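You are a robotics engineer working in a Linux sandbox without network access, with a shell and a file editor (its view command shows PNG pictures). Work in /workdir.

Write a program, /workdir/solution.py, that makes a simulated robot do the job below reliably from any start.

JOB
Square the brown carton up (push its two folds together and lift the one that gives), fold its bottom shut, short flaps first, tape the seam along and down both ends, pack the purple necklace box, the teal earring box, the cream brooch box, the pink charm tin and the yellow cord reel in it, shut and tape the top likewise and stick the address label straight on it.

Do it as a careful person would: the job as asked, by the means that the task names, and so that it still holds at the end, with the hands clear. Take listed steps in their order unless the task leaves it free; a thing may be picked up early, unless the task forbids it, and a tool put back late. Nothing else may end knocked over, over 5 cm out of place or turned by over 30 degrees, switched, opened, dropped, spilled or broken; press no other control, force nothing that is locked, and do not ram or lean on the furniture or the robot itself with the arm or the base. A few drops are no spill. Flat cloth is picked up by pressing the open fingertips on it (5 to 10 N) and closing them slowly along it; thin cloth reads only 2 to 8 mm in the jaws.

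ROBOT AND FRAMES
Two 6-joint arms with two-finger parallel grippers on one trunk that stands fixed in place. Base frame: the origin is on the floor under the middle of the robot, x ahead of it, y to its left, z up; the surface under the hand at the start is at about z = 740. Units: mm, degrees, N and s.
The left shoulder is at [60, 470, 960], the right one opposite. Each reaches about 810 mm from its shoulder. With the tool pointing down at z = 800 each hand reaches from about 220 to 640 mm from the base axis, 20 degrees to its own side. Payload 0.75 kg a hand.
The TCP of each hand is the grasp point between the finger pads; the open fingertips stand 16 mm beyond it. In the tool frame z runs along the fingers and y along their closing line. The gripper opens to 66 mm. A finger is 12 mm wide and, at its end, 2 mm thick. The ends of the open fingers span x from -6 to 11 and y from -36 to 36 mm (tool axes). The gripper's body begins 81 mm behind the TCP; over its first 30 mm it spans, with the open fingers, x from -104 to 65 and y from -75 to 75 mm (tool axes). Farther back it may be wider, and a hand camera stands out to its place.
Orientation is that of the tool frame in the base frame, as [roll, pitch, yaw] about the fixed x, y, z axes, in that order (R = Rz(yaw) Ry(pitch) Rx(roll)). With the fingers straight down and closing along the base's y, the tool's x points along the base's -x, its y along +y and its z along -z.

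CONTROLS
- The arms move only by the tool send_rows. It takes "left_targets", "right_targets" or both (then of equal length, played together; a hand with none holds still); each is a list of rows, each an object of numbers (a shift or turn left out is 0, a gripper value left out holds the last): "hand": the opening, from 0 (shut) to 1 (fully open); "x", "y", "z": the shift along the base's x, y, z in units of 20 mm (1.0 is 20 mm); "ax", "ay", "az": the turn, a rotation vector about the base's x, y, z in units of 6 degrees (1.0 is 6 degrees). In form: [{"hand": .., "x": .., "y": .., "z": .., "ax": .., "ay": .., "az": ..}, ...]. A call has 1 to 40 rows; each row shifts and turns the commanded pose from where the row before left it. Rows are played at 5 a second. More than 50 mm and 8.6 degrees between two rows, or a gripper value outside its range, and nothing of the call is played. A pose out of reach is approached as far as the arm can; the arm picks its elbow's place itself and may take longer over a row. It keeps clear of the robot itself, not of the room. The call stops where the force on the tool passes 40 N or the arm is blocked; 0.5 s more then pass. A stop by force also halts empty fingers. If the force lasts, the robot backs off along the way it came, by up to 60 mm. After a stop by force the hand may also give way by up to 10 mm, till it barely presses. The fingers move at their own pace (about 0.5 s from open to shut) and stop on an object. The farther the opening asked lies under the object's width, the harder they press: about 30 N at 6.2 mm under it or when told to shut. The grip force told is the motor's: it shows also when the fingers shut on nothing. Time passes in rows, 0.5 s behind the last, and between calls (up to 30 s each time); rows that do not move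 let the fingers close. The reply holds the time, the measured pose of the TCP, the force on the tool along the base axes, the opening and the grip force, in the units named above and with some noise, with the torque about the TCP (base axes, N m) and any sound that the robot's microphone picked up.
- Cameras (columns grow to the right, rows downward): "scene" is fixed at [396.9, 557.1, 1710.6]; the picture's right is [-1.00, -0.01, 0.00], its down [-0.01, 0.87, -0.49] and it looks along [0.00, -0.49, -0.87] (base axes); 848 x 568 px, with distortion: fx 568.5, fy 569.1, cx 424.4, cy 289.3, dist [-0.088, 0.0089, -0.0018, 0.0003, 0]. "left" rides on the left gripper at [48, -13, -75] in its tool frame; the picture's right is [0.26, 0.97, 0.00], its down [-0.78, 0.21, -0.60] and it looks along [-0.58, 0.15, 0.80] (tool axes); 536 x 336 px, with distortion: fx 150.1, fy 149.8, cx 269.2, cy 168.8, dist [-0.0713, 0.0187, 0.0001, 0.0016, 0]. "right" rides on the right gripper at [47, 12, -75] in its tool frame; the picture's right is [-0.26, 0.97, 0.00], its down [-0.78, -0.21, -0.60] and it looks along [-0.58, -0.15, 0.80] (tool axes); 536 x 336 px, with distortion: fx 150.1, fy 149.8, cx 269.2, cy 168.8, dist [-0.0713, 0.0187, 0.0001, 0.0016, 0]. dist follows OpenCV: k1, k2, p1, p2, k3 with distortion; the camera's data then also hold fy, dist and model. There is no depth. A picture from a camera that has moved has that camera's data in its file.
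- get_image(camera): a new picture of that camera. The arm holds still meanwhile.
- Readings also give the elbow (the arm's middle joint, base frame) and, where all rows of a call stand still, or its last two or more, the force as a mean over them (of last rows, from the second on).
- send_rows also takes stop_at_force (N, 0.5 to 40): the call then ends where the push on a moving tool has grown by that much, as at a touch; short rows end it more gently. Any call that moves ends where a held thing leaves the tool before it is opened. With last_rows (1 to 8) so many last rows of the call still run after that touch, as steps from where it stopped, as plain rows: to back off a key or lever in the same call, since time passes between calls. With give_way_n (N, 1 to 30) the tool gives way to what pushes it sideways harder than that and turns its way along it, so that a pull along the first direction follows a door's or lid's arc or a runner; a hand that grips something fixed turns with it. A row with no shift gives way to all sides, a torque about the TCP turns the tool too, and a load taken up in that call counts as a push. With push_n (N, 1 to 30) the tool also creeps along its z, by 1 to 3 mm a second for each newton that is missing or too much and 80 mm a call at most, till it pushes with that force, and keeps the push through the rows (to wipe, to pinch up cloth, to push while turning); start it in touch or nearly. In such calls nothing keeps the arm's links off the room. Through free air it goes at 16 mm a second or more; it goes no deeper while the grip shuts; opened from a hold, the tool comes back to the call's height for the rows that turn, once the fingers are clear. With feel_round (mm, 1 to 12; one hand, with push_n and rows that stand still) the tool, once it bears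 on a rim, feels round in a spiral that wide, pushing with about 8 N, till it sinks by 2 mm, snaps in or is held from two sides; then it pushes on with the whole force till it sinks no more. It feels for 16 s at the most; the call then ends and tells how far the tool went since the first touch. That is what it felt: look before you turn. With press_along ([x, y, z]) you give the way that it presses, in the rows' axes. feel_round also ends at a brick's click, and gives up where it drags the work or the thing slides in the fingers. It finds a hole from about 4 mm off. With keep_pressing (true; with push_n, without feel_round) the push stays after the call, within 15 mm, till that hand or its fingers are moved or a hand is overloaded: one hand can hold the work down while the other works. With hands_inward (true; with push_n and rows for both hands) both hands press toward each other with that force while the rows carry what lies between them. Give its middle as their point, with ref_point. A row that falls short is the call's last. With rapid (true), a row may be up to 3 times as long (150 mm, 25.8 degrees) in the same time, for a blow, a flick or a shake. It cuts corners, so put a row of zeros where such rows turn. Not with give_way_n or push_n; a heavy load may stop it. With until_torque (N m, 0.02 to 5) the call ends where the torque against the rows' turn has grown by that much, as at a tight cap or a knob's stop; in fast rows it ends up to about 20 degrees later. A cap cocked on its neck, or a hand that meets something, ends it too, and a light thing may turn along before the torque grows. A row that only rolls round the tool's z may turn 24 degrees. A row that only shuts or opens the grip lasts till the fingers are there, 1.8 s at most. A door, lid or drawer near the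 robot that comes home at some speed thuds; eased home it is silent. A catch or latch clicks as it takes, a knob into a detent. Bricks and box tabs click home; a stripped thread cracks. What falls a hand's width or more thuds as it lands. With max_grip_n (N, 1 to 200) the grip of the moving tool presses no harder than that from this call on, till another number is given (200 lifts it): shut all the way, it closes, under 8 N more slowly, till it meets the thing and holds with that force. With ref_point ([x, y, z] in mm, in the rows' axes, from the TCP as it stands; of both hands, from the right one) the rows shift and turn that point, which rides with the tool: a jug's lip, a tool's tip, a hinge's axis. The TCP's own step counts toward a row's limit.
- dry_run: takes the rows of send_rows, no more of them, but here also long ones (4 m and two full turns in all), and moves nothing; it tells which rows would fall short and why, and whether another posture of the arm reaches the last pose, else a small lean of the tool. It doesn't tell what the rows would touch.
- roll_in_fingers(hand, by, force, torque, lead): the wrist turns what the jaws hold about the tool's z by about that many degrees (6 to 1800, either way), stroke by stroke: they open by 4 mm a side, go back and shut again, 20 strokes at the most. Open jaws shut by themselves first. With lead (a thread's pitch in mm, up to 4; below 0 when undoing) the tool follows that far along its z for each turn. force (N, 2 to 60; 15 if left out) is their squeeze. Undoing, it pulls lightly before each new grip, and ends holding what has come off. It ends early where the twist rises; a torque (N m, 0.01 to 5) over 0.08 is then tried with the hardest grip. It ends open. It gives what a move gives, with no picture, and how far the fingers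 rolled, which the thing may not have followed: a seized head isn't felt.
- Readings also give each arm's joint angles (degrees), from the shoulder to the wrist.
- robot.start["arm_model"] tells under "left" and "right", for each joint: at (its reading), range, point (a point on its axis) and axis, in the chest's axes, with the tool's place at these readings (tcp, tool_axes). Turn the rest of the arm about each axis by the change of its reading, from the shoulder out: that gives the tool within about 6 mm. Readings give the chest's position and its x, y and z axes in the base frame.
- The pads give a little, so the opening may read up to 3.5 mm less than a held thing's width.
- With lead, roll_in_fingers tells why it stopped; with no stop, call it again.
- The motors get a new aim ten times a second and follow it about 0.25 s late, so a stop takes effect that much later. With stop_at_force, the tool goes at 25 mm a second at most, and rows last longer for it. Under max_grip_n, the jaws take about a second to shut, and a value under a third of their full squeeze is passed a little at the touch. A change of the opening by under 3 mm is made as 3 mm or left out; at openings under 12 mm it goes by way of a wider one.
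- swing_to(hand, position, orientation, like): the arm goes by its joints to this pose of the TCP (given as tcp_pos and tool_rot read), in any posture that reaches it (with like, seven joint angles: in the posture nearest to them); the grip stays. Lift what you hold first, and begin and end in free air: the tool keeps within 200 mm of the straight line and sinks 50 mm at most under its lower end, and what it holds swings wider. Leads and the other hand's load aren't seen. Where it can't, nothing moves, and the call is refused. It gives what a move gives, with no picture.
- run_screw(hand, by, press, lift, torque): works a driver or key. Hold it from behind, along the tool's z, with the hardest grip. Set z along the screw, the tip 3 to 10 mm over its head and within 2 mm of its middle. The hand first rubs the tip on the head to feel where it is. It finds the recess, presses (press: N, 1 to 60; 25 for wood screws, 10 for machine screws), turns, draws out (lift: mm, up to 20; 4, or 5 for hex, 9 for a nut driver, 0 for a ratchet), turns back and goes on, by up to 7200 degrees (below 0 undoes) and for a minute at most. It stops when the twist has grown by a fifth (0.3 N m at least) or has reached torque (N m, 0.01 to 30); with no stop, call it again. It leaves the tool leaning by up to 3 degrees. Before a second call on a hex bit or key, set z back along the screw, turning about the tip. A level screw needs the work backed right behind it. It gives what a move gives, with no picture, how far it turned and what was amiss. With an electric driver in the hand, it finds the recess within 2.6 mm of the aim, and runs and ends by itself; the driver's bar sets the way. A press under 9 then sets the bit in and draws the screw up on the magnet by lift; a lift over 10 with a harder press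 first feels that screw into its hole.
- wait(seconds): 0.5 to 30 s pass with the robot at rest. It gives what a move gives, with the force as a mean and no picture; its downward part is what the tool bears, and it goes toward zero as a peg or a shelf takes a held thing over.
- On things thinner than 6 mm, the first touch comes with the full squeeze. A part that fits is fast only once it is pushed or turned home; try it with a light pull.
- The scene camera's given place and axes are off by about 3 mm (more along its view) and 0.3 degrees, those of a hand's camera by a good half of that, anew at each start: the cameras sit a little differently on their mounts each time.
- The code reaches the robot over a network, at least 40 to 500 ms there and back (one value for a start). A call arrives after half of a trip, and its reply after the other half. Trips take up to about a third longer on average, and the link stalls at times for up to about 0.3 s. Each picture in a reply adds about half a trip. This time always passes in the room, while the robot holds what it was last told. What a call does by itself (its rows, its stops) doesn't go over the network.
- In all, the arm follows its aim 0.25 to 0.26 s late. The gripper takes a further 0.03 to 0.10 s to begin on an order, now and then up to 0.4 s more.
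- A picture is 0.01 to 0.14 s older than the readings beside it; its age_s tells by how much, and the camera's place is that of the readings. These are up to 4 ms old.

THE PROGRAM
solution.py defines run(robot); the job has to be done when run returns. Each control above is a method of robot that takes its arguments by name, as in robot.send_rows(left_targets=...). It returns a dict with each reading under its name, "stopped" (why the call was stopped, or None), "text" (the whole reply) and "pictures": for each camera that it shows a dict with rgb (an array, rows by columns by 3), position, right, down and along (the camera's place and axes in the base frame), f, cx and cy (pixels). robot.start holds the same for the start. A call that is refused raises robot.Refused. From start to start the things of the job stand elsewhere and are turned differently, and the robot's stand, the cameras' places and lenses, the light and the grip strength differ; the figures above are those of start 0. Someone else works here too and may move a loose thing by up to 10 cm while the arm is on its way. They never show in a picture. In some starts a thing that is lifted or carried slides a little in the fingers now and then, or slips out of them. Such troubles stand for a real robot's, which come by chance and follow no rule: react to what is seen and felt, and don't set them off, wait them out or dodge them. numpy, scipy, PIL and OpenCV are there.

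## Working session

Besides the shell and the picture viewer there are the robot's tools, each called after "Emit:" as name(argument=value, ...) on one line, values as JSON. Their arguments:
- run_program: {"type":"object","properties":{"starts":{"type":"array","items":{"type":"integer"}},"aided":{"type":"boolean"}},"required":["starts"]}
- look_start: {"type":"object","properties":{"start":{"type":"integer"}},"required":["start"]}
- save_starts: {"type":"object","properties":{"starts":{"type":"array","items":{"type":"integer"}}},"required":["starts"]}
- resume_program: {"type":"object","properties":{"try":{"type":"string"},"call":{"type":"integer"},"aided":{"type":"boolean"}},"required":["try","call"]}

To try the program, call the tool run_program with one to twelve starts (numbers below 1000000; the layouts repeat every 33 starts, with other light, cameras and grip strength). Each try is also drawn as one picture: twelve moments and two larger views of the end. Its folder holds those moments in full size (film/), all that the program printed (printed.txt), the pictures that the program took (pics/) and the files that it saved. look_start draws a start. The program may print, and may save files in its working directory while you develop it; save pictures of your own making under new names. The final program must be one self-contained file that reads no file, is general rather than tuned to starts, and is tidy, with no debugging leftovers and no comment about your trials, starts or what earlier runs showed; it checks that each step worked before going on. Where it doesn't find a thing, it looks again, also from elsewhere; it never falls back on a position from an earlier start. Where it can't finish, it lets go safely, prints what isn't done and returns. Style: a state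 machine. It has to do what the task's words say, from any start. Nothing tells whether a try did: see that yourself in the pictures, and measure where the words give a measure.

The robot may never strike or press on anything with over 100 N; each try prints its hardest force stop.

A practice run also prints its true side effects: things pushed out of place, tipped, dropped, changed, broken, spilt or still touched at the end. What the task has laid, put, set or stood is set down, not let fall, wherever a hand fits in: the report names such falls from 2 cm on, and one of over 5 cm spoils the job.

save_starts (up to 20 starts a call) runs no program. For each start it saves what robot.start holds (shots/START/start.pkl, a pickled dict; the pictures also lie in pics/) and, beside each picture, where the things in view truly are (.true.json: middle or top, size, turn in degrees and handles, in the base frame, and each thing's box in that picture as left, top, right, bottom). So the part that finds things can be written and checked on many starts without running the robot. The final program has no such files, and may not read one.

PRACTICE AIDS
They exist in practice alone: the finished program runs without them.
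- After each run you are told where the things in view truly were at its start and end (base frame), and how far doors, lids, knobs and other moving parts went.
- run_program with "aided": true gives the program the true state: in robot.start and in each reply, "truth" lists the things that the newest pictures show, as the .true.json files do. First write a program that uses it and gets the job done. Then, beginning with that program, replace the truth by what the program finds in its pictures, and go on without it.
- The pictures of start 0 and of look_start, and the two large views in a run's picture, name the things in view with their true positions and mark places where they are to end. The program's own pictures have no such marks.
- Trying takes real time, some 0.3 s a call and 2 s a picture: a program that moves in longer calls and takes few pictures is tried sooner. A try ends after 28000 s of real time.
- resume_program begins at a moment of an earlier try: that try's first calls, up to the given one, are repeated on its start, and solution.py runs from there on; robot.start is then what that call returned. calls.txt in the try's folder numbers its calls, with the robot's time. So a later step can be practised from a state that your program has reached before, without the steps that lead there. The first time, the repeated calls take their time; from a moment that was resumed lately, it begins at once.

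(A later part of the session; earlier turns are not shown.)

View /workdir/runs/116_start70/film.png

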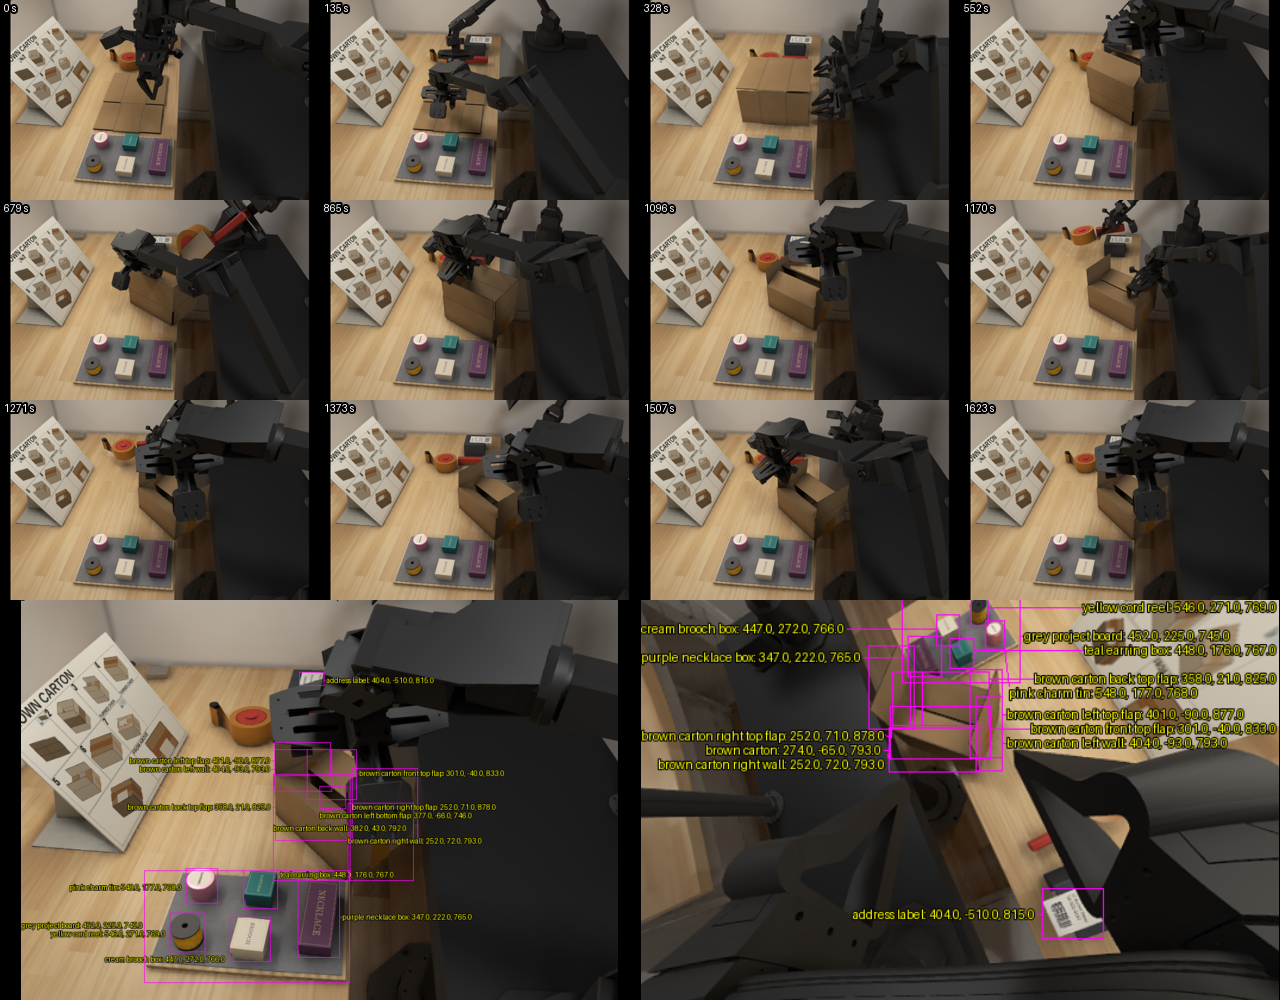

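```bash
cd /workdir; wc -l src/*.py; sed -n 1,420p src/job.py
```

```text
   238 src/arms.py
   176 src/bodies.py
    34 src/camtools.py
   182 src/dev.py
   104 src/dev0.py
   102 src/edges.py
   306 src/eyes.py
   174 src/geom.py
  1029 src/job.py
    63 src/mock.py
   194 src/room.py
   167 src/sight.py
    62 src/vision0.py
   170 src/ways.py
  3001 total
from eyes import *

# ---------------------------------------------------------------- the job

PARK = {side: watching(side, (370, 0, 830), 380) for side in SIDE}
GAZES = (((330, 260, 1000), 50, -60, -120), ((255, 235, 1000), 30, 0, 60), ((370, 380, 1040), 38, 0, 0), ((420, 400, 950), 0, 0, 180),
         ((500, 280, 920), 45, -60, -120), ((300, 90, 1040), 32, 0, 0), ((510, 110, 910), 30, -90, 60), ((250, -30, 910), 50, 0, 0),
         ((250, 110, 910), 30, 90, 60), ((300, 60, 1000), 10, 0, 150))
WORK, SEAM = vec(356, -64), -31.0
FOLDING, PACKING = vec(350, -15), vec(360, 20)
SHUT = 84.0                      # short flaps that stand at less would jam the long ones
FLOOR = TABLE + 8
SLOTS = dict(zip(GOODS, ((28, 0, 0), (-29, 32, 0), (-29, -32, 0), (0, 28, 32), (0, -28, 30))))       # along, across, up
SLACK = 20.0                     # how much wider than the folds the fingertips come down
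OPENING = ((15, 14, 23, 0), (25, 9, 23, 0), (35, 5, 26, 1), (45, 2, 30, 2), (60, 0, 37, 4), (80, 0, 44, 7),
           (100, 0, 47, 9))                                                                             # corner, squeeze, lean, lift
LANDING = ((112, None, 48, 48), (124, None, 48, 48), (136, None, 48, 48), (124, 36, 48, 48), (114, 28, 45, 46),
           (106, 20, 41, 44), (100, 12, 37, 42), (96, 6, 35, 42), (92, 2.5, 35, 42))                   # corner, roll, leans
GUN_GRIP = by_handle(-38, 40)
RIM = LENGTH / 2 + CARD + ROLLER_RADIUS          # from the carton's middle to the roller's on an end wall
FAR_SLANT, NEAR_SLANT = 205.0, 124.0
TAIL = 50.0                      # how far the roller goes down the near wall
HOLDING = -Z * 20                # the push that keeps the flaps shut and the carton in its place
UNKNOWN = [block((180, 800), (-750, 600), (600, 835)), block((-500, 1000), (-900, -620), (600, 1800)),
           block((0, 400), (-330, 250), (-100, 0), pose((665, 0, TABLE), rot(Y, -50)))]     # where things may stand before they are seen
MOST_TRIES = 6
PIN, DABS = ((33, 55), (33, 22), (33, 0)), (47, 28, 9, -9, -28, -47)      # along the label, and above it
WITHDRAWAL = (-20, 0, 3), (-45, 0, 10), (-55, 0, 40)                     # how the hand that has laid the label leaves it
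TAPE_TRIES = ((0, 0), (0, 4), (14, 2), (-14, 2))         # how far off the seam, and how much harder


class Job:
    """The state machine. Each state does one step and names the next; check looks at the carton and finds what it needs."""

    def __init__(self, hands, eyes):
        self.hands, self.eyes, self.room, self.arm = hands, eyes, hands.room, hands.arm
        self.things = self.room.things
        self.state, self.stage = "survey", None
        self.tries, self.chosen = collections.Counter(), collections.Counter()
        self.guesses = []                # how else the carton may lie, if the last step went wrong
        self.unseen = 0                  # how often in a row it was looked for in vain
        self.stuck = set()               # the ends whose flaps some tape holds down
        self.taped, self.doubted, self.packed = [], [], []
        self.homes = {}                  # where things were taken from
        self.astray = np.eye(4)          # from where the gun lies to its own place
        self.aside = 0.0                 # how far off the seam the gun is led
        self.packing = PACKING
        self.stowing = self.pinched = self.label_place = None
        self.labelled = False

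    def step(self):
        self.stage = self.state, len(self.taped), len(self.packed)
        self.tries[self.stage] += 1
        most = MOST_TRIES * (6 if self.state in ("check", "recover", "make_room") else 1)
        try:
            self.state = "give_up" if self.tries[self.stage] > most else getattr(self, self.state)()
        except (Trouble, ArithmeticError, LookupError, TypeError, ValueError) as trouble:
            if not isinstance(trouble, Trouble): self.note("Error", __import__("traceback").format_exc()[-600:])
            print(f"{self.state}: {trouble}")
            self.state = {"give_up": "finish", "finish": None, "survey": "survey"}.get(self.state, "recover")

    def tried(self, state):
        """How often a state has been entered since the job last got further."""
        return self.tries[state, len(self.taped), len(self.packed)]

    def check(self):
        """Looks at the carton and names the step that it needs next."""
        views = self.watch()
        carton = self.carton
        if not views:
            self.unseen += 1
            return "recover" if self.unseen < 3 else "give_up"
        self.guesses, self.unseen = [], 0
        if not carton.stands():
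            return "stand_upright" if self.taped else "stand_up" if carton.corner > 55 else "make_room"
        end = upper(carton)
        if self.packed and carton.flaps[TOP, "left"] < 20: self.note("in", [round(self.eyes.coloured(views, n, self.things[n].T), 2) for n in self.packed[-1:]])
        if end in self.taped and end not in self.doubted and self.label_place is None and not self.eyes.tape_on(views, carton):
            self.taped.remove(end)
            self.doubted.append(end)
        if end in self.taped:
            if end == BOTTOM:
                return "flip"
            if sum(gap(self.astray, np.eye(4))) > 42 and self.tried("shift_gun") < 2:
                return "shift_gun"
            if self.label_place is not None:
                self.label_place = self.eyes.label_on(views, self.label_place)
            return "fetch_label" if self.label_place is None else "finish" if self.labelled else "smooth_label"
        short, long = (sorted(carton.flaps[end, wall] for wall in pair) for pair in (SHORT, LONG))
        off, askew = gap(carton.T, self.station())
        if long[1] >= 25:
            cramped = off > 30 or self.room_to_tape() < 3 - 3 * self.tried("line_up")
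            return "fold_long" if long[0] < 25 else "line_up" if cramped and self.tried("line_up") < 4 else "fetch_gun"
        if (off > 25 or askew > 8) and self.tried("drag") < 3 and (end == BOTTOM or short[0] < 25):
            return "drag"
        if end == TOP and len(self.packed) < len(GOODS):
            return "spread" if long[1] > -45 else "take_goods"
        return "fold_short" if short[0] < SHUT else "fold_long"

    def station(self):
        """The pose at which the standing carton is best worked on, as its flaps stand."""
        carton, end = self.carton, upper(self.carton)
        short, long = ([carton.flaps[end, wall] for wall in pair] for pair in (SHORT, LONG))
        if max(long) >= 25 or end == BOTTOM and min(short) >= SHUT:
            place, seam = WORK, SEAM
        else:
            place, seam = (self.packing, SEAM) if end == TOP else (FOLDING, 90)
        return pose((*place, carton.T[2, 3]), rot(Z, wrap(seam - heading(carton.T[:3, 0]), 180)) @ carton.T[:3, :3])

    def recover(self):
        """Stops pressing, lets go of the carton, draws both hands back and goes on with what they still hold."""
        hands = self.hands
        for side, arm in self.arm.items():
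            if arm.load and arm.jaws < 12:
                arm.load, arm.weight = None, 0.0
            if not arm.load and arm.squeeze > 5 and not (side == "right" and self.pinched is not None):
                hands.grip(**{side: min(arm.jaws + 25, OPEN)}, max_grip_n=200)
        hands.move(push={side: 0 * Z for side in SIDE}, least=3)
        for side, arm in self.arm.items():
            for _ in range(2):
                ways = [shifted(arm.goal, way * 35) for way in (unit(Z - arm.goal[:3, 2] + 1e-6), Z, -arm.goal[:3, 2], Y * SIDE[side])]
                way, room = best(ways, lambda T: self.rate({side: [T]}), 5)
                if room > -100:
                    hands.move(**{side: way}, step=8)
        self.see()
        if self.arm["left"].load:
            return "stow_goods" if self.stowing and self.tries[self.stage] % 3 and gap(self.carton.T, self.station())[0] < 30 else "shift_goods"
        return "return_gun" if self.arm["right"].load else "check" if self.pinched is None else "lay_label"

    def give_up(self):
        """Puts back what the hands hold."""
        if self.arm["right"].load:
            self.return_gun()
        if self.arm["left"].load:
            self.set_down(self.homes[self.arm["left"].load.name])
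        return "finish"

    def finish(self):
        """Says what is not done, and leaves the hands open and clear."""
        undone = ["taping the bottom"] * (BOTTOM not in self.taped) + [f"packing the {name}" for name in GOODS if name not in self.packed]
        undone += ["taping the top"] * (TOP not in self.taped) + ["sticking the label on"] * (not self.labelled)
        print("Not done: " + ", ".join(undone) + "." if undone else "The carton is packed, taped and labelled.")
        self.hands.travel(**PARK, jaws={side: OPEN for side in SIDE if not self.arm[side].load})
        return None

    @property
    def carton(self):
        return self.things["carton"]

    def expect(self, T=None, corner=None, **flaps):
        """Notes what has become of the carton."""
        self.guesses += [self.carton] * (T is not None)
        self.things["carton"] = carton = self.carton.copy(T, corner)
        carton.flaps.update({(upper(carton), wall): angle for wall, angle in flaps.items()})

    def goals(self, *sides):
        return {side: self.arm[side].goal for side in sides or SIDE}

    def rate(self, ways, but=(), opening=None):
        return self.room.rate(ways, but, opening)

    def choose(self, choices, rate, enough):
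        """The first choice that leaves enough room, or else most; one that this step has tried before counts for less."""
        k = best(range(len(choices)), lambda k: min(rate(choices[k]), enough) - 5 * self.chosen[self.stage, k], enough)[0]
        self.note("chose", k, rate(choices[k]))
        self.chosen[self.stage, k] += 1
        return choices[k]

    def see(self):
        """Looks at the carton from where the hands are. Gives the pictures if they show it."""
        views = self.eyes.look("scene", *SIDE)
        carton = self.eyes.carton(views, [self.carton] + self.guesses, upper(self.carton) not in self.stuck)
        if carton:
            self.things["carton"] = carton
        return carton and views

    def watch(self):
        """Both hands stand back and look at the carton, from elsewhere if they don't see it."""
        middle = self.carton.T[:3, 3] * [1, 1, 0] + Z * min(self.carton.T[2, 3] + 30, 860)
        for target in (middle, vec(400, -20, 840), vec(460, -20, 800)):
            poses = {side: watching(side, target) for side in SIDE}
            if self.rate(together([poses])) > 0:
                self.hands.travel(**poses, jaws={side: 0 for side in SIDE})
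                if views := self.see():
                    return views
        print("The carton is not where it was.")
        return not self.taped and self.eyes.find("carton", self.eyes.look("scene", *SIDE)) and self.see()

    def approach(self, poses, opening):
        self.hands.travel(**poses, jaws={side: opening for side in poses})
        self.still_standing()

    def still_standing(self):
        """Makes sure, just before the hands close in, that the carton is where it was seen."""
        carton = self.eyes.carton(self.eyes.look("scene", *SIDE), [self.carton], False) or self.carton
        off, askew = gap(carton.T, self.carton.T)
        if off > 12 or askew > 5:
            self.things["carton"] = carton
            raise Trouble("the carton has been moved")
        return carton

    def sight(self, side, name, hover):
        """Looks at a thing from close by, again if it is not where it was, and with both hands from afar if it is gone."""
        thing = self.things[name]
        for _ in range(3):
            before = thing.T
            if self.rate({side: [T := hover(thing)]}) > -10:
                self.hands.travel(**{side: T}, jaws={side: OPEN})
                if self.eyes.thing(name, "scene", side):
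                    if np.linalg.norm(before[:3, 3] - thing.T[:3, 3]) < 20:
                        return thing
                    continue
            self.hands.travel(**{side: gaze(side, *GAZES[0]), other(side): PARK[other(side)]}, jaws={side: 0})
            self.eyes.thing(name, "scene", *SIDE)
        raise Trouble(f"the {name} is not to be found")

    def still_there(self, side, thing):
        """Makes sure, just before a hand closes in, that a thing lies where it was seen."""
        before = thing.T
        seen = self.eyes.thing(thing.name, "scene", side) or self.tries[self.stage] > 2
        if not seen or np.linalg.norm(before[:3, 3] - thing.T[:3, 3]) > 7:
            raise Trouble(f"the {thing.name} has been moved")
        thing.T = before

    def still_holding(self, side):
        if self.arm[side].jaws < 12:
            raise Trouble(f"the {self.arm[side].load.name} has slipped out")

    def seize(self, width, *sides, **options):
        """Shuts the jaws, and makes sure that they hold something of a width."""
        self.hands.grip(**{side: 0 for side in sides}, **options)
        if not all(max(width - 6, 1) < self.arm[side].jaws < width + 4 for side in sides):
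            raise Trouble("the jaws have missed, and read " + " and ".join(f"{self.arm[side].jaws:.0f} mm" for side in sides))

    def overlook(self, side, thing):
        """A pose from which a hand sees a thing from close by."""
        p = thing.T[:3, 3]
        ways = [(rot(Z, turn) @ level(shoulder(side) - p), lean) for lean in (10, 25, 40) for turn in (0, 90 * SIDE[side], -90 * SIDE[side])]
        poses = [place(Z * 150, p, aim(leaning(way, lean), x=-way * sign)) for way, lean in ways for sign in (1, -1)]
        return best(poses, lambda T: self.rate({side: [T]}, (), OPEN), 15)[0]

    def survey(self):
        """Both hands look at the table from many poses, to learn where they truly are and where the things lie."""
        views, again = [], self.tries[self.stage] - 1
        self.things.clear()
        self.things["unknown"] = Thing("unknown", np.eye(4), UNKNOWN)
        for k in range(len(GAZES)):
            poses = {side: shifted(gaze(side, *GAZES[k - late]), Z * 12 * again) for side, late in zip(SIDE, (0, len(GAZES) // 2))}
            self.hands.travel(**poses, jaws={side: 0 for side in SIDE})
            views += self.eyes.look(*SIDE, *["scene"] * (k in (2, 7)))
        del self.things["unknown"]
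        if missing := self.eyes.survey(views):
            raise Trouble("not found: " + ", ".join(missing))
        return "check"

    # ------------------------------------------------------------ squaring up

    def room_at_folds(self, carton):
        """How much room the hands have to get under the folds of the lying carton."""
        poses = hooks(carton, (23, 23), SLACK, {side: p[2] - 2 for side, p in folds(carton).items()})
        inset = self.room.inset("table", np.array(list(folds(carton).values()))).min()
        return min(inset - 45, self.rate(together([lifted(poses, 60), poses]), ("table", "carton"), OPEN))

    def make_room(self):
        """Slides the flat carton to where both folds can be got at, unless they can be where it lies."""
        carton, room = self.carton, self.room_at_folds(self.carton)
        if room >= 3 or carton.corner > 12 or self.tries[self.stage] > 3 + 2 * self.tried("square"):
            return "square"
        middle, yaw = carton.T[:3, 3], heading(carton.T[:3, 0])
        places = [shifted(turn_about(middle, Z, turn - yaw) @ carton.T, vec(x, y, middle[2]) - middle)
                  for x in range(380, 520, 20) for y in range(-110, 50, 10) for turn in range(60, 121, 10)]
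        places.sort(key=lambda T: np.dot(gap(carton.T, T), (1, 3)))

        def rate(T):
            moved = carton.copy(T)
            space = self.room.space(moved.boxes(), ("carton",))
            return space - 100 if space < 8 else self.room_at_folds(moved)

        goal, most = best(places, rate, 9)
        self.note("room", room, most, goal[:2, 3], heading(goal[:3, 0]))
        if most < room + 3:
            return "square"
        self.slide(goal, middle * [1, 1, 0] + Z * (TABLE + 10), level(carton.T[:3, 0]) * 110, 40)
        return "check"

    def slide(self, goal, middle, apart, above):
        """Both hands press on the carton, to either side of its middle, and slide it over the table."""
        hands = self.hands
        moves = [blend(self.carton.T, goal, s) @ inv(self.carton.T) for s in np.linspace(0, 1, 6)]

        def ways(choice):
            out = {}
            for side, (lean, roll) in zip(SIDE, choice):
                way = apart * SIDE[side]
                T = fingertips(middle + way, aim(leaning(way, lean), x=-way) @ rot(Z, roll))
                out[side] = [shifted(T, Z * above)] + [M @ T for M in moves]
            return out

        stances = [(lean, roll) for lean in (7, 15, 23) for roll in (0, 90, -90)] + [(33, 0), (43, 0), (53, 0)]
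        left, right = ([stance for stance in stances if self.rate({side: ways((stance, stance))[side]}, ("carton", "table"), 20) > 6] or stances[-3:]
                       for side in SIDE)
        poses = ways(best([(a, b) for a in left for b in right], lambda choice: self.rate(ways(choice), ("carton", "table"), 20), 8)[0])
        self.note("slide", self.rate(poses, ("carton", "table"), 20))
        self.approach(ends(poses, 0), 20)
        self.expect(goal)
        hands.move(**ends(poses, 1), step=8, rest=0)
        hands.move(push={side: -Z * 14 for side in SIDE}, least=3)
        hands.move(**{side: way[2:] for side, way in poses.items()}, step=8, turn=3)
        last = ends(poses, -1)
        hands.move(**{side: shifted(T, np.clip((T - self.arm[side].at)[:3, 3], -12, 12) * [1, 1, 0]) for side, T in last.items()}, step=4)
        hands.move(**lifted(last, 12), push={side: 0 * Z for side in SIDE}, step=4, rest=0)
        hands.move(**lifted(last, above), step=12)

    def square(self):
        """Pushes the two folds together, lifts them as they give, bends the tube past square and lays it down."""
        hands, flat = self.hands, self.carton
        along, thuds = level(flat.T[:3, 0]), hands.heard["thud"]
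        inward = {side: -along * SIDE[side] for side in SIDE}

        def edges():
            return {side: apply(self.arm[side].at, EDGE) for side in SIDE}

        def squeeze(force):
            return {side: inward[side] * force for side in SIDE}

        def hooked(tube):
            apart, wanted = (np.linalg.norm(both["left"] - both["right"]) for both in (edges(), folds(tube)))
            if apart < wanted - 18 or hands.heard["thud"] > thuds:
                raise Trouble("a hand has slipped off its fold")

        ajar = flat.corner > 8
        rise = {"left": 0.0, "right": WIDTH * sind(flat.corner) * ajar}
        start = hooks(flat, (23, 23), SLACK, {side: TABLE + rise[side] for side in SIDE})
        self.approach(lifted(start, 50), OPEN)
        hands.free(**lifted(start, 18), step=12)
        hands.touch(-Z, 20, **lifted({"left": start["left"]} if ajar else start, 8))
        table = {side: edges()["left" if ajar else side][2] for side in SIDE}
        if max(table.values()) > TABLE + 9:
            raise Trouble("a hand has come down on something")
        height = table["right"] + max(2.5, rise["right"] - 3)
        hands.move(right=hooks(flat, (23, 23), SLACK, {side: height for side in SIDE})["right"], step=4)
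        for _ in range(4):
            off = 0.6 * (height - edges()["right"][2])
            hands.move(right=shifted(self.arm["right"].goal, inward["right"] * SLACK / 5 + Z * off), step=3, rest=2)
            self.note(edges(), [round(np.linalg.norm(arm.force)) for arm in self.arm.values()])
        hands.move(push=squeeze(5 if ajar else 12), least=4)
        self.note(edges(), [round(np.linalg.norm(arm.force)) for arm in self.arm.values()])
        toward = -level(flat.T[:3, 2])
        for force in () if ajar else (16, 20, 24):
            hands.move(left=shifted(self.arm["left"].goal, toward * 3), right=shifted(self.arm["right"].goal, toward * 3 + Z * 5),
                       push=squeeze(force), least=4)
        self.note("pinched", table, edges(), [round(np.linalg.norm(arm.force)) for arm in self.arm.values()])
        hooked(flat)
        self.guesses += [lying(apply(flat.T, (-LENGTH / 2 + WIDTH * cosd(flat.corner) / 2, 0, 0)), along, corner, 0) for corner in (2, 20, 40)]
        floor = np.mean(list(table.values())) - 1.5
        middle = sum(edges().values()) / 2

        def raised(corner, lift=0.0):
            tube = lying(Z * (floor + lift), along, corner, even_roll(corner))
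            return tube.copy(shifted(tube.T, (middle - tube.T[:3, 3]) * [1, 1, 0]))

        for corner, force, lean, lift in [step for step in OPENING if step[0] > flat.corner]:
            hands.move(**hooks(raised(corner, lift), (lean, lean), -5), push=squeeze(force), step=6, turn=3, rest=0)
            hooked(raised(corner))

        def landing(crease):
            tubes = [lying(vec(*crease, floor + 6 * (corner > 110)), Y, corner, roll or even_roll(corner)) for corner, roll, *_ in LANDING]
            return tubes, [hooks(tube, step[2:], -5) for tube, step in zip(tubes, LANDING)]

        def rate(crease):
            tubes, poses = landing(crease)
            away = {side: shifted(T, Y * SIDE[side] * 20) for side, T in poses[-1].items()}
            return min(self.room.space(tubes[-1].boxes(), ("carton",)) - 10, self.rate(together(poses[2::3] + [away]), ("table", "carton"), OPEN))

        crease, _ = best([(x, y) for y in range(-140, -250, -15) for x in (470, 490, 450)], rate, 10)
        tubes, poses = landing(crease)
        here, there = raised(100, 9), lying(vec(*crease, floor + 9), Y, 100, even_roll(100))
        carry = [hooks(here.copy(blend(here.T, there.T, s)), (47, 47), -5) for s in np.linspace(0, 1, 6)]
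        self.guesses += [lying(vec(*crease, TABLE + CARD), Y, corner, 0) for corner in (20, 45, 65, 120)]
        self.things["carton"] = lying(vec(*crease, TABLE + CARD), Y, 85, 0)
        hands.move(**together(carry), step=6, turn=3, rest=0)
        hooked(there)
        hands.move(**together(poses[:3]), step=6, turn=3, rest=15)
        hooked(tubes[2])
        hands.move(**together(poses[3:]), step=6, turn=3)
        hands.move(left=shifted(self.arm["left"].goal, Y * 20), step=4)
        hands.move(left=shifted(self.arm["left"].goal, Z * 80), right=shifted(self.arm["right"].goal, -Y * 45), step=6)
        return "check"

    def upend(self, end, among, goals, staggers):
        """Takes the lying carton by two flaps at the end that faces the robot, and stands it with that end up."""
        hands, carton = self.hands, self.carton
        walls = {side: carton.facing(Y * SIDE[side], among) for side in SIDE}
        up = max((sign * axis for axis in np.eye(3)[:2] for sign in (1, -1)), key=lambda axis: carton.T[2, :3] @ axis)

        def grips(carton, pitch, stagger, depth=18):
            way = carton.T[:3, :3] @ up
            flaps = {side: carton.flap(end, wall, 0) for side, wall in walls.items()}
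            return {side: pose(apply(F, Z * (FLAP - depth)) + way * stagger * SIDE[side], aim(-F[:3, 2] * cosd(pitch) - way * sind(pitch), x=-way))
                    for side, F in flaps.items()}

        def plan(goal, pitch, stagger):
            path = tumble(carton.copy(corner=90), goal)
            grip, R = grips(carton, pitch, stagger), aim(-Z, x=-goal[:3, :3] @ up)
            leave = [{side: pose(T[:3, 3], R) for side, T in grips(path[-1], 0, stagger, depth).items()} for depth in (10, -30)]
            return [{side: backed(T, 45) for side, T in grip.items()}, grip], [grips(step, pitch, stagger) for step in path], leave

        def rate(choice):
            space = self.room.space(carton.copy(choice[0]).boxes(), ("carton",))
            return space - 100 if space < 10 else self.rate(together(sum(plan(*choice), [])), ("carton",), 40)

        choice = self.choose([(goal, pitch, stagger) for goal in goals for stagger in staggers for pitch in (30, 26, 34, 22)], rate, 12)
        (near, grip), way, leave = plan(*choice)
        self.approach(near, 40)
        hands.free(**grip, step=10)
        self.seize(CARD, *SIDE)
        self.expect(choice[0], 90)
        hands.move(**together(way[:-1]), step=12, turn=4, rest=0)
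        hands.move(**way[-1], step=4)
        hands.grip(left=30, right=30)
```

```bash
cd /workdir; sed -n 420,760p src/job.py
```

```text
        hands.grip(left=30, right=30)
        hands.move(**together(leave), step=10, turn=5)

    def stand_up(self):
        self.upend(BOTTOM, SHORT, [standing(FOLDING, 90, BOTTOM)], [0])
        return "check"

    # ------------------------------------------------------------ folding

    def fold(self, choices, singly, jointly, force, but):
        """Bends two facing flaps in: one by one, with the other hand bracing the carton, and then both on together."""
        hands, carton = self.hands, self.carton
        end = upper(carton)

        def at(choice, angle, out=0.0, up=0.0):
            poses = {}
            for side, (wall, leans, aside, x) in choice.items():
                outward = carton.wall(wall)[:3, 1]
                R = aim(rot(outward, aside) @ leaning(outward, np.interp(angle, *leans)), x=x)
                radius = np.interp(angle, (0, 25, 45, 90, 165), (44, 46, 52, 48, 40))
                T = on_flap(carton, wall, angle, radius, R) if angle >= 0 else shifted(on_flap(carton, wall, angle, FLAP, R), -Z * (FLAP - radius))
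                poses[side] = shifted(T, outward * out + Z * up)
            return poses

        def bend(sides, start, stop, force, **options):
            poses = together([at(choice, angle) for angle in np.linspace(start, stop, 2 + round(abs(stop - start)) // 12)])
            hands.move(**{side: poses[side] for side in sides}, **options,
                       push={side: -carton.flap(end, choice[side][0], stop)[:3, 1] * force for side in sides})

        def rate(choice):
            poses = [at(choice, first, 28, 55), at(choice, first, 20)] + [at(choice, angle) for angle in np.linspace(first, jointly or singly, 6)]
            return min(self.rate(together(poses), but, 0), self.rate(together([at(choice, 0, 12, -50)]), but, 0))

        first = min(0, *(carton.flaps[end, wall] for wall, *_ in choices[0].values()))
        choice = self.choose(choices, rate, 5 if jointly else 8)
        self.approach(at(choice, first, 28, 55), 0)
        hands.free(**at(choice, first, 20), step=12)
        if first < -10:
            bend(SIDE, first, -10, 1, step=8, rest=0)
        for side in SIDE:
            brace = other(side)
            hands.move(**{side: at(choice, 0, 12)[side], brace: at(choice, 0, 12, -50)[brace]}, step=12, rest=0)
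            hands.move(**{side: at(choice, 0)[side], brace: at(choice, 0, 1, -50)[brace]}, step=6, rest=0)
            bend([side], 0, 35, force / 2, step=6, rest=0)
            bend([side], 35, singly, force, step=8, rest=5 if jointly else 15 if first > -10 else 35)
            bend([side], singly, 20, 0, step=14, rest=0)
            hands.move(**{side: at(choice, 0, 12)[side], brace: at(choice, 0, 12, -50)[brace]}, step=12, rest=0)
        if jointly:
            hands.move(**at(choice, 0, 12), step=12, rest=0)
            bend(SIDE, 20, 90, force / 2, step=8, rest=0)
            bend(SIDE, 90, jointly, force, step=8, rest=30)
            bend(SIDE, jointly, 50, 0, step=12, rest=0)
        hands.move(**at(choice, 0, 20, 50))

    def fold_short(self):
        """Bends both short flaps far in, so that they come to rest shut."""
        carton = self.carton
        walls = {side: carton.facing(vec(-0.5, 1, 0) * SIDE[side], SHORT) for side in SIDE}
        crease = np.cross(Z, carton.wall(walls["left"])[:3, 1])
        crease *= np.sign(crease @ -X)
        leans = (90, 140, 175), (15, 0, -6)
        self.fold([{"left": (walls["left"], leans, left, crease * a), "right": (walls["right"], leans, right, crease * b)}
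                   for right in (4, -4, 15, -15, 25, -25) for left in (4, -4) for a in (1, -1) for b in (1, -1)],
                  88, 165, 3, SHORT + GOODS)
        self.expect(**{wall: 90.0 for wall in SHORT})
        return "check"

    def drag(self):
        """Takes the open carton by a flap that stands upright, and drags it to where it is worked on next."""
        hands, carton = self.hands, self.carton
        end, goal = upper(carton), self.station()

        def way(choice):
            _, wall, lean = choice
            F = carton.flap(end, wall)
            crease = np.cross(Z, level(F[:3, 1]))
            grip = pose(apply(F, Z * (FLAP - 15)), aim(leaning(crease, lean), x=-crease))
            poses = [blend(shifted(carton.T, Z), shifted(goal, Z), s) @ inv(carton.T) @ grip for s in np.linspace(0, 1, 10)]
            return [shifted(grip, Z * 50), grip] + poses + [shifted(poses[-1], Z * 45)]

        walls = sorted((wall for wall in WALLS if abs(carton.flaps[end, wall]) < 25), key=lambda wall: carton.wall(wall)[0, 3])
        if not walls:
            raise Trouble("the carton has no flap to be taken by")
        choice = self.choose([(side, wall, lean) for wall in walls for side in ("right", "left") for lean in (0, -10, -20, 10, 20)],
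                             lambda choice: self.rate({choice[0]: way(choice)}, ("carton",) + GOODS, 40), 10)
        side, poses = choice[0], way(choice)
        self.approach({side: poses[0]}, 40)
        hands.free(**{side: poses[1]}, step=10)
        self.seize(CARD, side)
        self.guesses += [carton.copy(blend(carton.T, goal, s)) for s in (0.33, 0.67)]
        self.expect(goal)
        hands.move(**{side: poses[2:-1]}, step=10, turn=4)
        hands.grip(**{side: 40})
        hands.move(**{side: poses[-1]})
        return "check"

    def fold_long(self):
        """Folds both long flaps down on the short ones; they spring half open again."""
        carton = self.carton
        walls = {side: carton.facing(Y * SIDE[side], LONG) for side in SIDE}
        toward = -seam_frame(carton)[:3, 0]
        leans = (0, 90), (20, 35)
        self.fold([{"left": (walls["left"], leans, left, toward), "right": (walls["right"], leans, right, toward)}
                   for left in (0, -10, -18, 10) for right in (0, 12, -12)],
                  96, None, 4.5 if upper(carton) == BOTTOM else 6, ("carton",) + GOODS)
        self.expect(**{wall: 45.0 for wall in LONG})
        return "check"

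    def line_up(self):
        """Slides the shut carton to where the gun can reach both its ends."""
        seam = seam_frame(self.carton)
        self.slide(self.station(), seam[:3, 3], seam[:3, 1] * 52, 60)
        return "check"

    # ------------------------------------------------------------ taping

    def gun_place(self, home):
        """The place nearest to the gun's own where it is clear of the carton, and the hand can lean back over it."""
        places = [shifted(home, (x, y, 0)) @ pose(R=rot(Z, -turn * heading(home[:3, 0]))) for x in range(-60, 130, 10) for y in range(-120, 70, 10)
                  for turn in (0, 1)]
        places.sort(key=lambda T: sum(gap(T, home)))

        def rate(T):
            space = self.room.space(self.things["gun"].boxes(T), ("gun",))
            return space - 100 if space < 20 else min(self.room_at_gun(T @ GUN_GRIP), 7) - sum(gap(T, home)) / 20

        return best(places, rate, 5.4)[0]

    def room_at_gun(self, grip):
        return min(self.rate({"right": [shifted(grip, Z * up)]}, ("gun", "table"), OPEN) + up for up in (0, 160))

    def sight_gun(self):
        def hover(gun):
            poses = [shifted(gun.T @ by_handle(-38, 40, turn), Z * 130) for turn in (0, -20, 20, -45, 45, -90, 90)]
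            return best(poses, lambda T: self.rate({"right": [T]}), 0)[0]

        return self.sight("right", "gun", hover)

    def take_gun(self, gun, grip):
        """The right hand shuts round the gun's handle, just above the plate that the gun lies on."""
        hands, arm = self.hands, self.arm["right"]
        hands.travel(right=shifted(grip, Z * 70), jaws={"right": OPEN})
        self.still_there("right", gun)
        self.homes.setdefault("gun", gun.T @ self.astray)
        hands.free(right=shifted(grip, Z * 12), step=12, within=4)
        hands.touch(-Z, 21, right=shifted(grip, Z * 6))
        hands.move(right=shifted(arm.at, Z * max(1.5, grip[2, 3] + 4 - arm.at[2, 3])), step=4)
        self.seize(20, "right")
        self.note("gun", arm.jaws, arm.at[2, 3] - grip[2, 3])

    def leave_gun(self, T):
        """Lets go of the gun, and sees how far it lies from its own place."""
        hands, arm, gun = self.hands, self.arm["right"], self.things["gun"]
        gun.T, arm.load, arm.weight = T, None, 0.0
        hands.grip(right=OPEN)
        hands.move(right=shifted(arm.goal, Z * 130))
        if self.eyes.thing("gun", "scene", "right"):
            self.astray = inv(gun.T) @ self.homes.pop("gun")
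        self.note("astray", *gap(self.astray, np.eye(4)))

    def fetch_gun(self):
        """The right hand takes the tape gun by its handle, close to the roll."""
        hands, arm, gun = self.hands, self.arm["right"], self.sight_gun()
        grip = self.choose([gun.T @ by_handle(-38, 40, turn, aside) for turn in (0, 6, -6) for aside in (0, 5, -5, 10, -10)], self.room_at_gun, 7)
        if self.room_at_gun(grip) < 1 and self.tries[self.stage] < 4:
            return "shift_gun"
        self.take_gun(gun, grip)
        arm.load, arm.hold = gun, inv(arm.at) @ grip @ inv(GUN_GRIP)
        hands.move(right=shifted(arm.goal, Z * 40), step=8, rest=0)
        arm.weight = 4.0
        hands.move(right=shifted(arm.goal, Z * 120), step=12)
        if not self.eyes.held("right"):
            raise Trouble("the gun does not sit right in the hand")
        return "hold_flaps"

    def shift_gun(self):
        """Drags the gun, with the hand upright, to where it can be picked up or, after the taping, back to its own place."""
        gun = self.sight_gun()
        home = self.homes.get("gun", gun.T @ self.astray)
        goal = home if TOP in self.taped else self.gun_place(home)
        grip = self.choose([by_handle(-54, lean, turn) for turn in (0, 180) for lean in (10, 0, 20, -10)],
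                           lambda grip: min(self.room_at_gun(T @ grip) for T in (gun.T, goal)), 7)
        self.take_gun(gun, gun.T @ grip)
        self.hands.move(right=shifted(goal @ inv(gun.T) @ self.arm["right"].goal, Z * 3), step=6, turn=3)
        self.leave_gun(goal)
        return "check"

    def holds(self, beside):
        """The way down for the left hand that holds the flaps shut, on the seam or beside it, and the room that it has."""
        poses = [fingertips((0, 56, 0), aim(leaning(Y, 37 + more), x=-Y)) if beside else fingertips((-60, 0, 0), aim(leaning(-X, 25 + more), x=X))
                 for more in (0, 5, 10, 15)]
        ways = [[seam_frame(self.carton) @ shifted(T, Z * up) for up in (25 if beside else 85, 0)] for T in poses]
        return best(ways, lambda way: self.rate({"left": way}, ("carton",), OPEN), 4)

    def room_to_tape(self):
        farthest = (RIM + 25, 0, FAR_SLANT), (-RIM - 5, 8, NEAR_SLANT), (-RIM - 8, -TAIL, NEAR_SLANT)
        rooms = [self.rate({"right": [gun_pose(seam_frame(self.carton), *place) @ GUN_GRIP]}, ("carton",), 20) for place in farthest]
        return min(*rooms, self.holds(False)[1], self.holds(True)[1])

    def press(self, beside):
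        """The left hand comes down on the carton and stays there, pressing."""
        above, on = self.holds(beside)[0]
        self.hands.travel(left=above, jaws={"left": OPEN})
        self.hands.move(left=on, step=8, rest=0)
        self.hands.move(push={"left": HOLDING}, least=3)

    def let_up(self):
        self.hands.move(left=shifted(self.arm["left"].goal, Z * 25), push={"left": 0 * Z}, step=10)

    def hold_flaps(self):
        """The left hand presses both long flaps shut."""
        self.press(beside=False)
        self.expect(**{wall: 90.0 for wall in LONG})
        self.things["carton"] = self.still_standing()
        self.aside = 0.0
        return "tape_far_end"

    def roll(self, *way, along=0.0, down=0.0, step=4, **options):
        """Takes the gun's roller through places by the seam, pressing so; tells how often tape was heard to come off."""
        hands, seam = self.hands, seam_frame(self.carton) @ pose(Y * self.aside)
        before, push = hands.heard["rip"], seam[:3, 0] * along - Z * down
        options.update(right=[gun_pose(seam, *place) @ inv(self.arm["right"].hold) for place in way] or None, step=step, turn=3)
        try:
            hands.move(push={"right": push}, **options)
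        except Trouble:             # in the outstretched arm, friction alone can read as the limit of force
            self.note("roll again")
            self.still_holding("right")
            hands.move(push={"left": HOLDING}, least=3)
            hands.move(push={"right": 0.7 * push}, **options)
        self.still_holding("right")
        if along or down: self.note("roll", way[-1:], along, down, "rips", hands.heard["rip"] - before, "F", np.linalg.norm(self.arm["right"].force))
        return hands.heard["rip"] - before

    def tape_far_end(self):
        """Sticks the tape's end on the far wall and brings it up over the edge."""
        self.hands.travel(right=gun_pose(seam_frame(self.carton), RIM + 30, 40, 190) @ inv(self.arm["right"].hold), step=25)
        self.eyes.held("right")
        for self.aside, more in TAPE_TRIES:
            force = 17 + more
            self.roll((RIM + 25, 0, FAR_SLANT), (RIM + 25, -38, FAR_SLANT), step=12, rest=0)
            if self.roll((RIM, -38, FAR_SLANT), along=-force, least=6) or self.roll((RIM, -26, FAR_SLANT), along=-force, step=3):
                break
        else:
            raise Trouble("the tape does not stick to the far wall")
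        self.roll((RIM, -10, FAR_SLANT), (RIM, 2, FAR_SLANT), along=-force, step=3)
        self.roll((RIM - 10, 10, FAR_SLANT), least=4)
        self.eyes.held("right")
        self.roll((RIM + 2, 10, 192), (RIM - 6, 19, 188), (LENGTH / 2, 20, 183), (LENGTH / 2 - 6, 16, 175), rest=0)
        return "tape_seam"

    def lay(self, start, end):
        """Rolls along a stretch of the seam, again if need be, till the tape is heard to stick all the way."""
        slant = lambda along: np.interp(along, (-100, 100), (150, 172))
        wanted, heard, middle = round((start - end) / 20) - 1, 0, self.aside
        for aside in (0, 12, -12):
            self.aside = middle + aside
            self.roll((start, 16, slant(start)), step=12, rest=0)
            heard += self.roll((start, ROLLER_RADIUS, slant(start)), down=10, least=2)
            heard += self.roll((end, ROLLER_RADIUS, slant(end)), down=10, step=3.4)
            if heard >= wanted:
                return
            self.roll((end, 20, slant(end)))
        raise Trouble("the tape does not stick along the seam")

    def tape_seam(self):
        """Tapes the far half of the seam, moves the holding hand aside and tapes the near half."""
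        self.lay(LENGTH / 2 - 6, 22)
        self.stuck.add(upper(self.carton))
        self.let_up()
        self.press(beside=True)
        self.eyes.held("right")
        self.lay(22, 10 - LENGTH / 2)
        return "tape_near_end"

    def tape_near_end(self):
        """Rolls the tape down the near wall and draws the gun away till the tape parts."""
        self.roll((10 - LENGTH / 2, 15, 138), least=2)
        self.eyes.held("right")
        self.roll((6 - RIM, 16, 132), (-RIM - 4, 8, NEAR_SLANT), (-RIM - 5, -6, NEAR_SLANT), rest=0)
        self.roll((-RIM, -8, NEAR_SLANT), along=11, least=5)
        middle = self.aside
        for aside, more in TAPE_TRIES:
            self.roll((-RIM - 6, -10, NEAR_SLANT), least=2, rest=0)          # pressed all the way, the roller would hang on the wall's edge
            self.aside = middle + aside
            self.roll((-RIM - 6, -17, NEAR_SLANT), rest=0)
            heard = self.roll((-RIM, -24, NEAR_SLANT), along=12, least=5, rest=0)
            if heard + self.roll((-RIM, -TAIL, NEAR_SLANT), along=16 + more, step=3, rest=2):
                break
            self.roll((-RIM - 8, -TAIL, NEAR_SLANT))
        else:
            raise Trouble("the tape does not stick to the near wall")
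        self.roll((-RIM - 25, -25, 132), step=6, rest=0)
        self.roll((-RIM - 30, 20, 142), (-RIM - 10, 60, 155), step=12)
        self.let_up()
        self.taped.append(upper(self.carton))
        return "return_gun"

    def return_gun(self):
        """Lays the gun down at its own place, or as near to it as there is room."""
        hands, arm = self.hands, self.arm["right"]
        goal = self.gun_place(self.homes["gun"])
        down = goal @ GUN_GRIP
        hands.travel(left=PARK["left"], right=shifted(down, Z * 80), step=25)
        self.eyes.held("right")
        hands.free(right=shifted(down, Z * 30), step=12, within=4)
        arm.weight = 2.0
        hands.touch(-Z, 24, right=shifted(down, Z * 9))
        hands.move(right=shifted(arm.at, Z * 1.5), step=4)
        self.leave_gun(goal)
        return "check"

    # ------------------------------------------------------------ packing

    def flip(self):
        """Clasps the carton between both hands, turns it straight and lays it on its far end, with its open top toward the robot."""
        hands, carton = self.hands, self.carton
        askew = heading(seam_frame(carton)[:3, 0])
        turning = [carton.copy(turn_about(carton.T[:3, 3], Z, -askew * s) @ carton.T) for s in np.linspace(0, 1, 5)]

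        def plan(place, along):
            grips = [clasp(step, tilt, along) for step, tilt in zip(turning, (30, 24, 16, 8, 4))]
            path = tumble(turning[-1], pose((*place, 0), rot(Y, 90) @ turning[-1].T[:3, :3]))
            return grips, carried(grips[-1], turning[-1], path), path[-1]

        def rate(choice):
            grips, poses, laid = plan(*choice)
            poses = [withdrawn(grips[0], 28)] + grips[::2] + poses + [withdrawn(poses[-1], 20)]
            return min(self.room.space(laid.boxes(), ("carton",)), self.rate(together(poses), ("carton",), 40))

        choices = [((x, y), along) for along in (0, -10, -18) for x in (465, 455, 445) for y in (0, -20, 20, -40)]
        grips, poses, laid = plan(*self.choose(choices, rate, 8))
        self.approach(withdrawn(grips[0], 28), 40)
        hands.free(**withdrawn(grips[0], 9), step=10)
        hands.move(**grips[0], step=4, rest=0)
        hands.move(push=squeezing(grips[0], 7), least=3, rest=0)
        self.guesses += turning[2::2]
        self.expect(laid.T)
        hands.move(**together(grips[1:]), push=squeezing(grips[-1], 13), step=10, turn=4)
        hands.move(**together(poses[:-1]), step=10, turn=4, rest=0)
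        hands.move(**poses[-1], step=4)
        hands.move(**withdrawn(poses[-1], 20), push=squeezing(poses[-1], 0), step=4)
```

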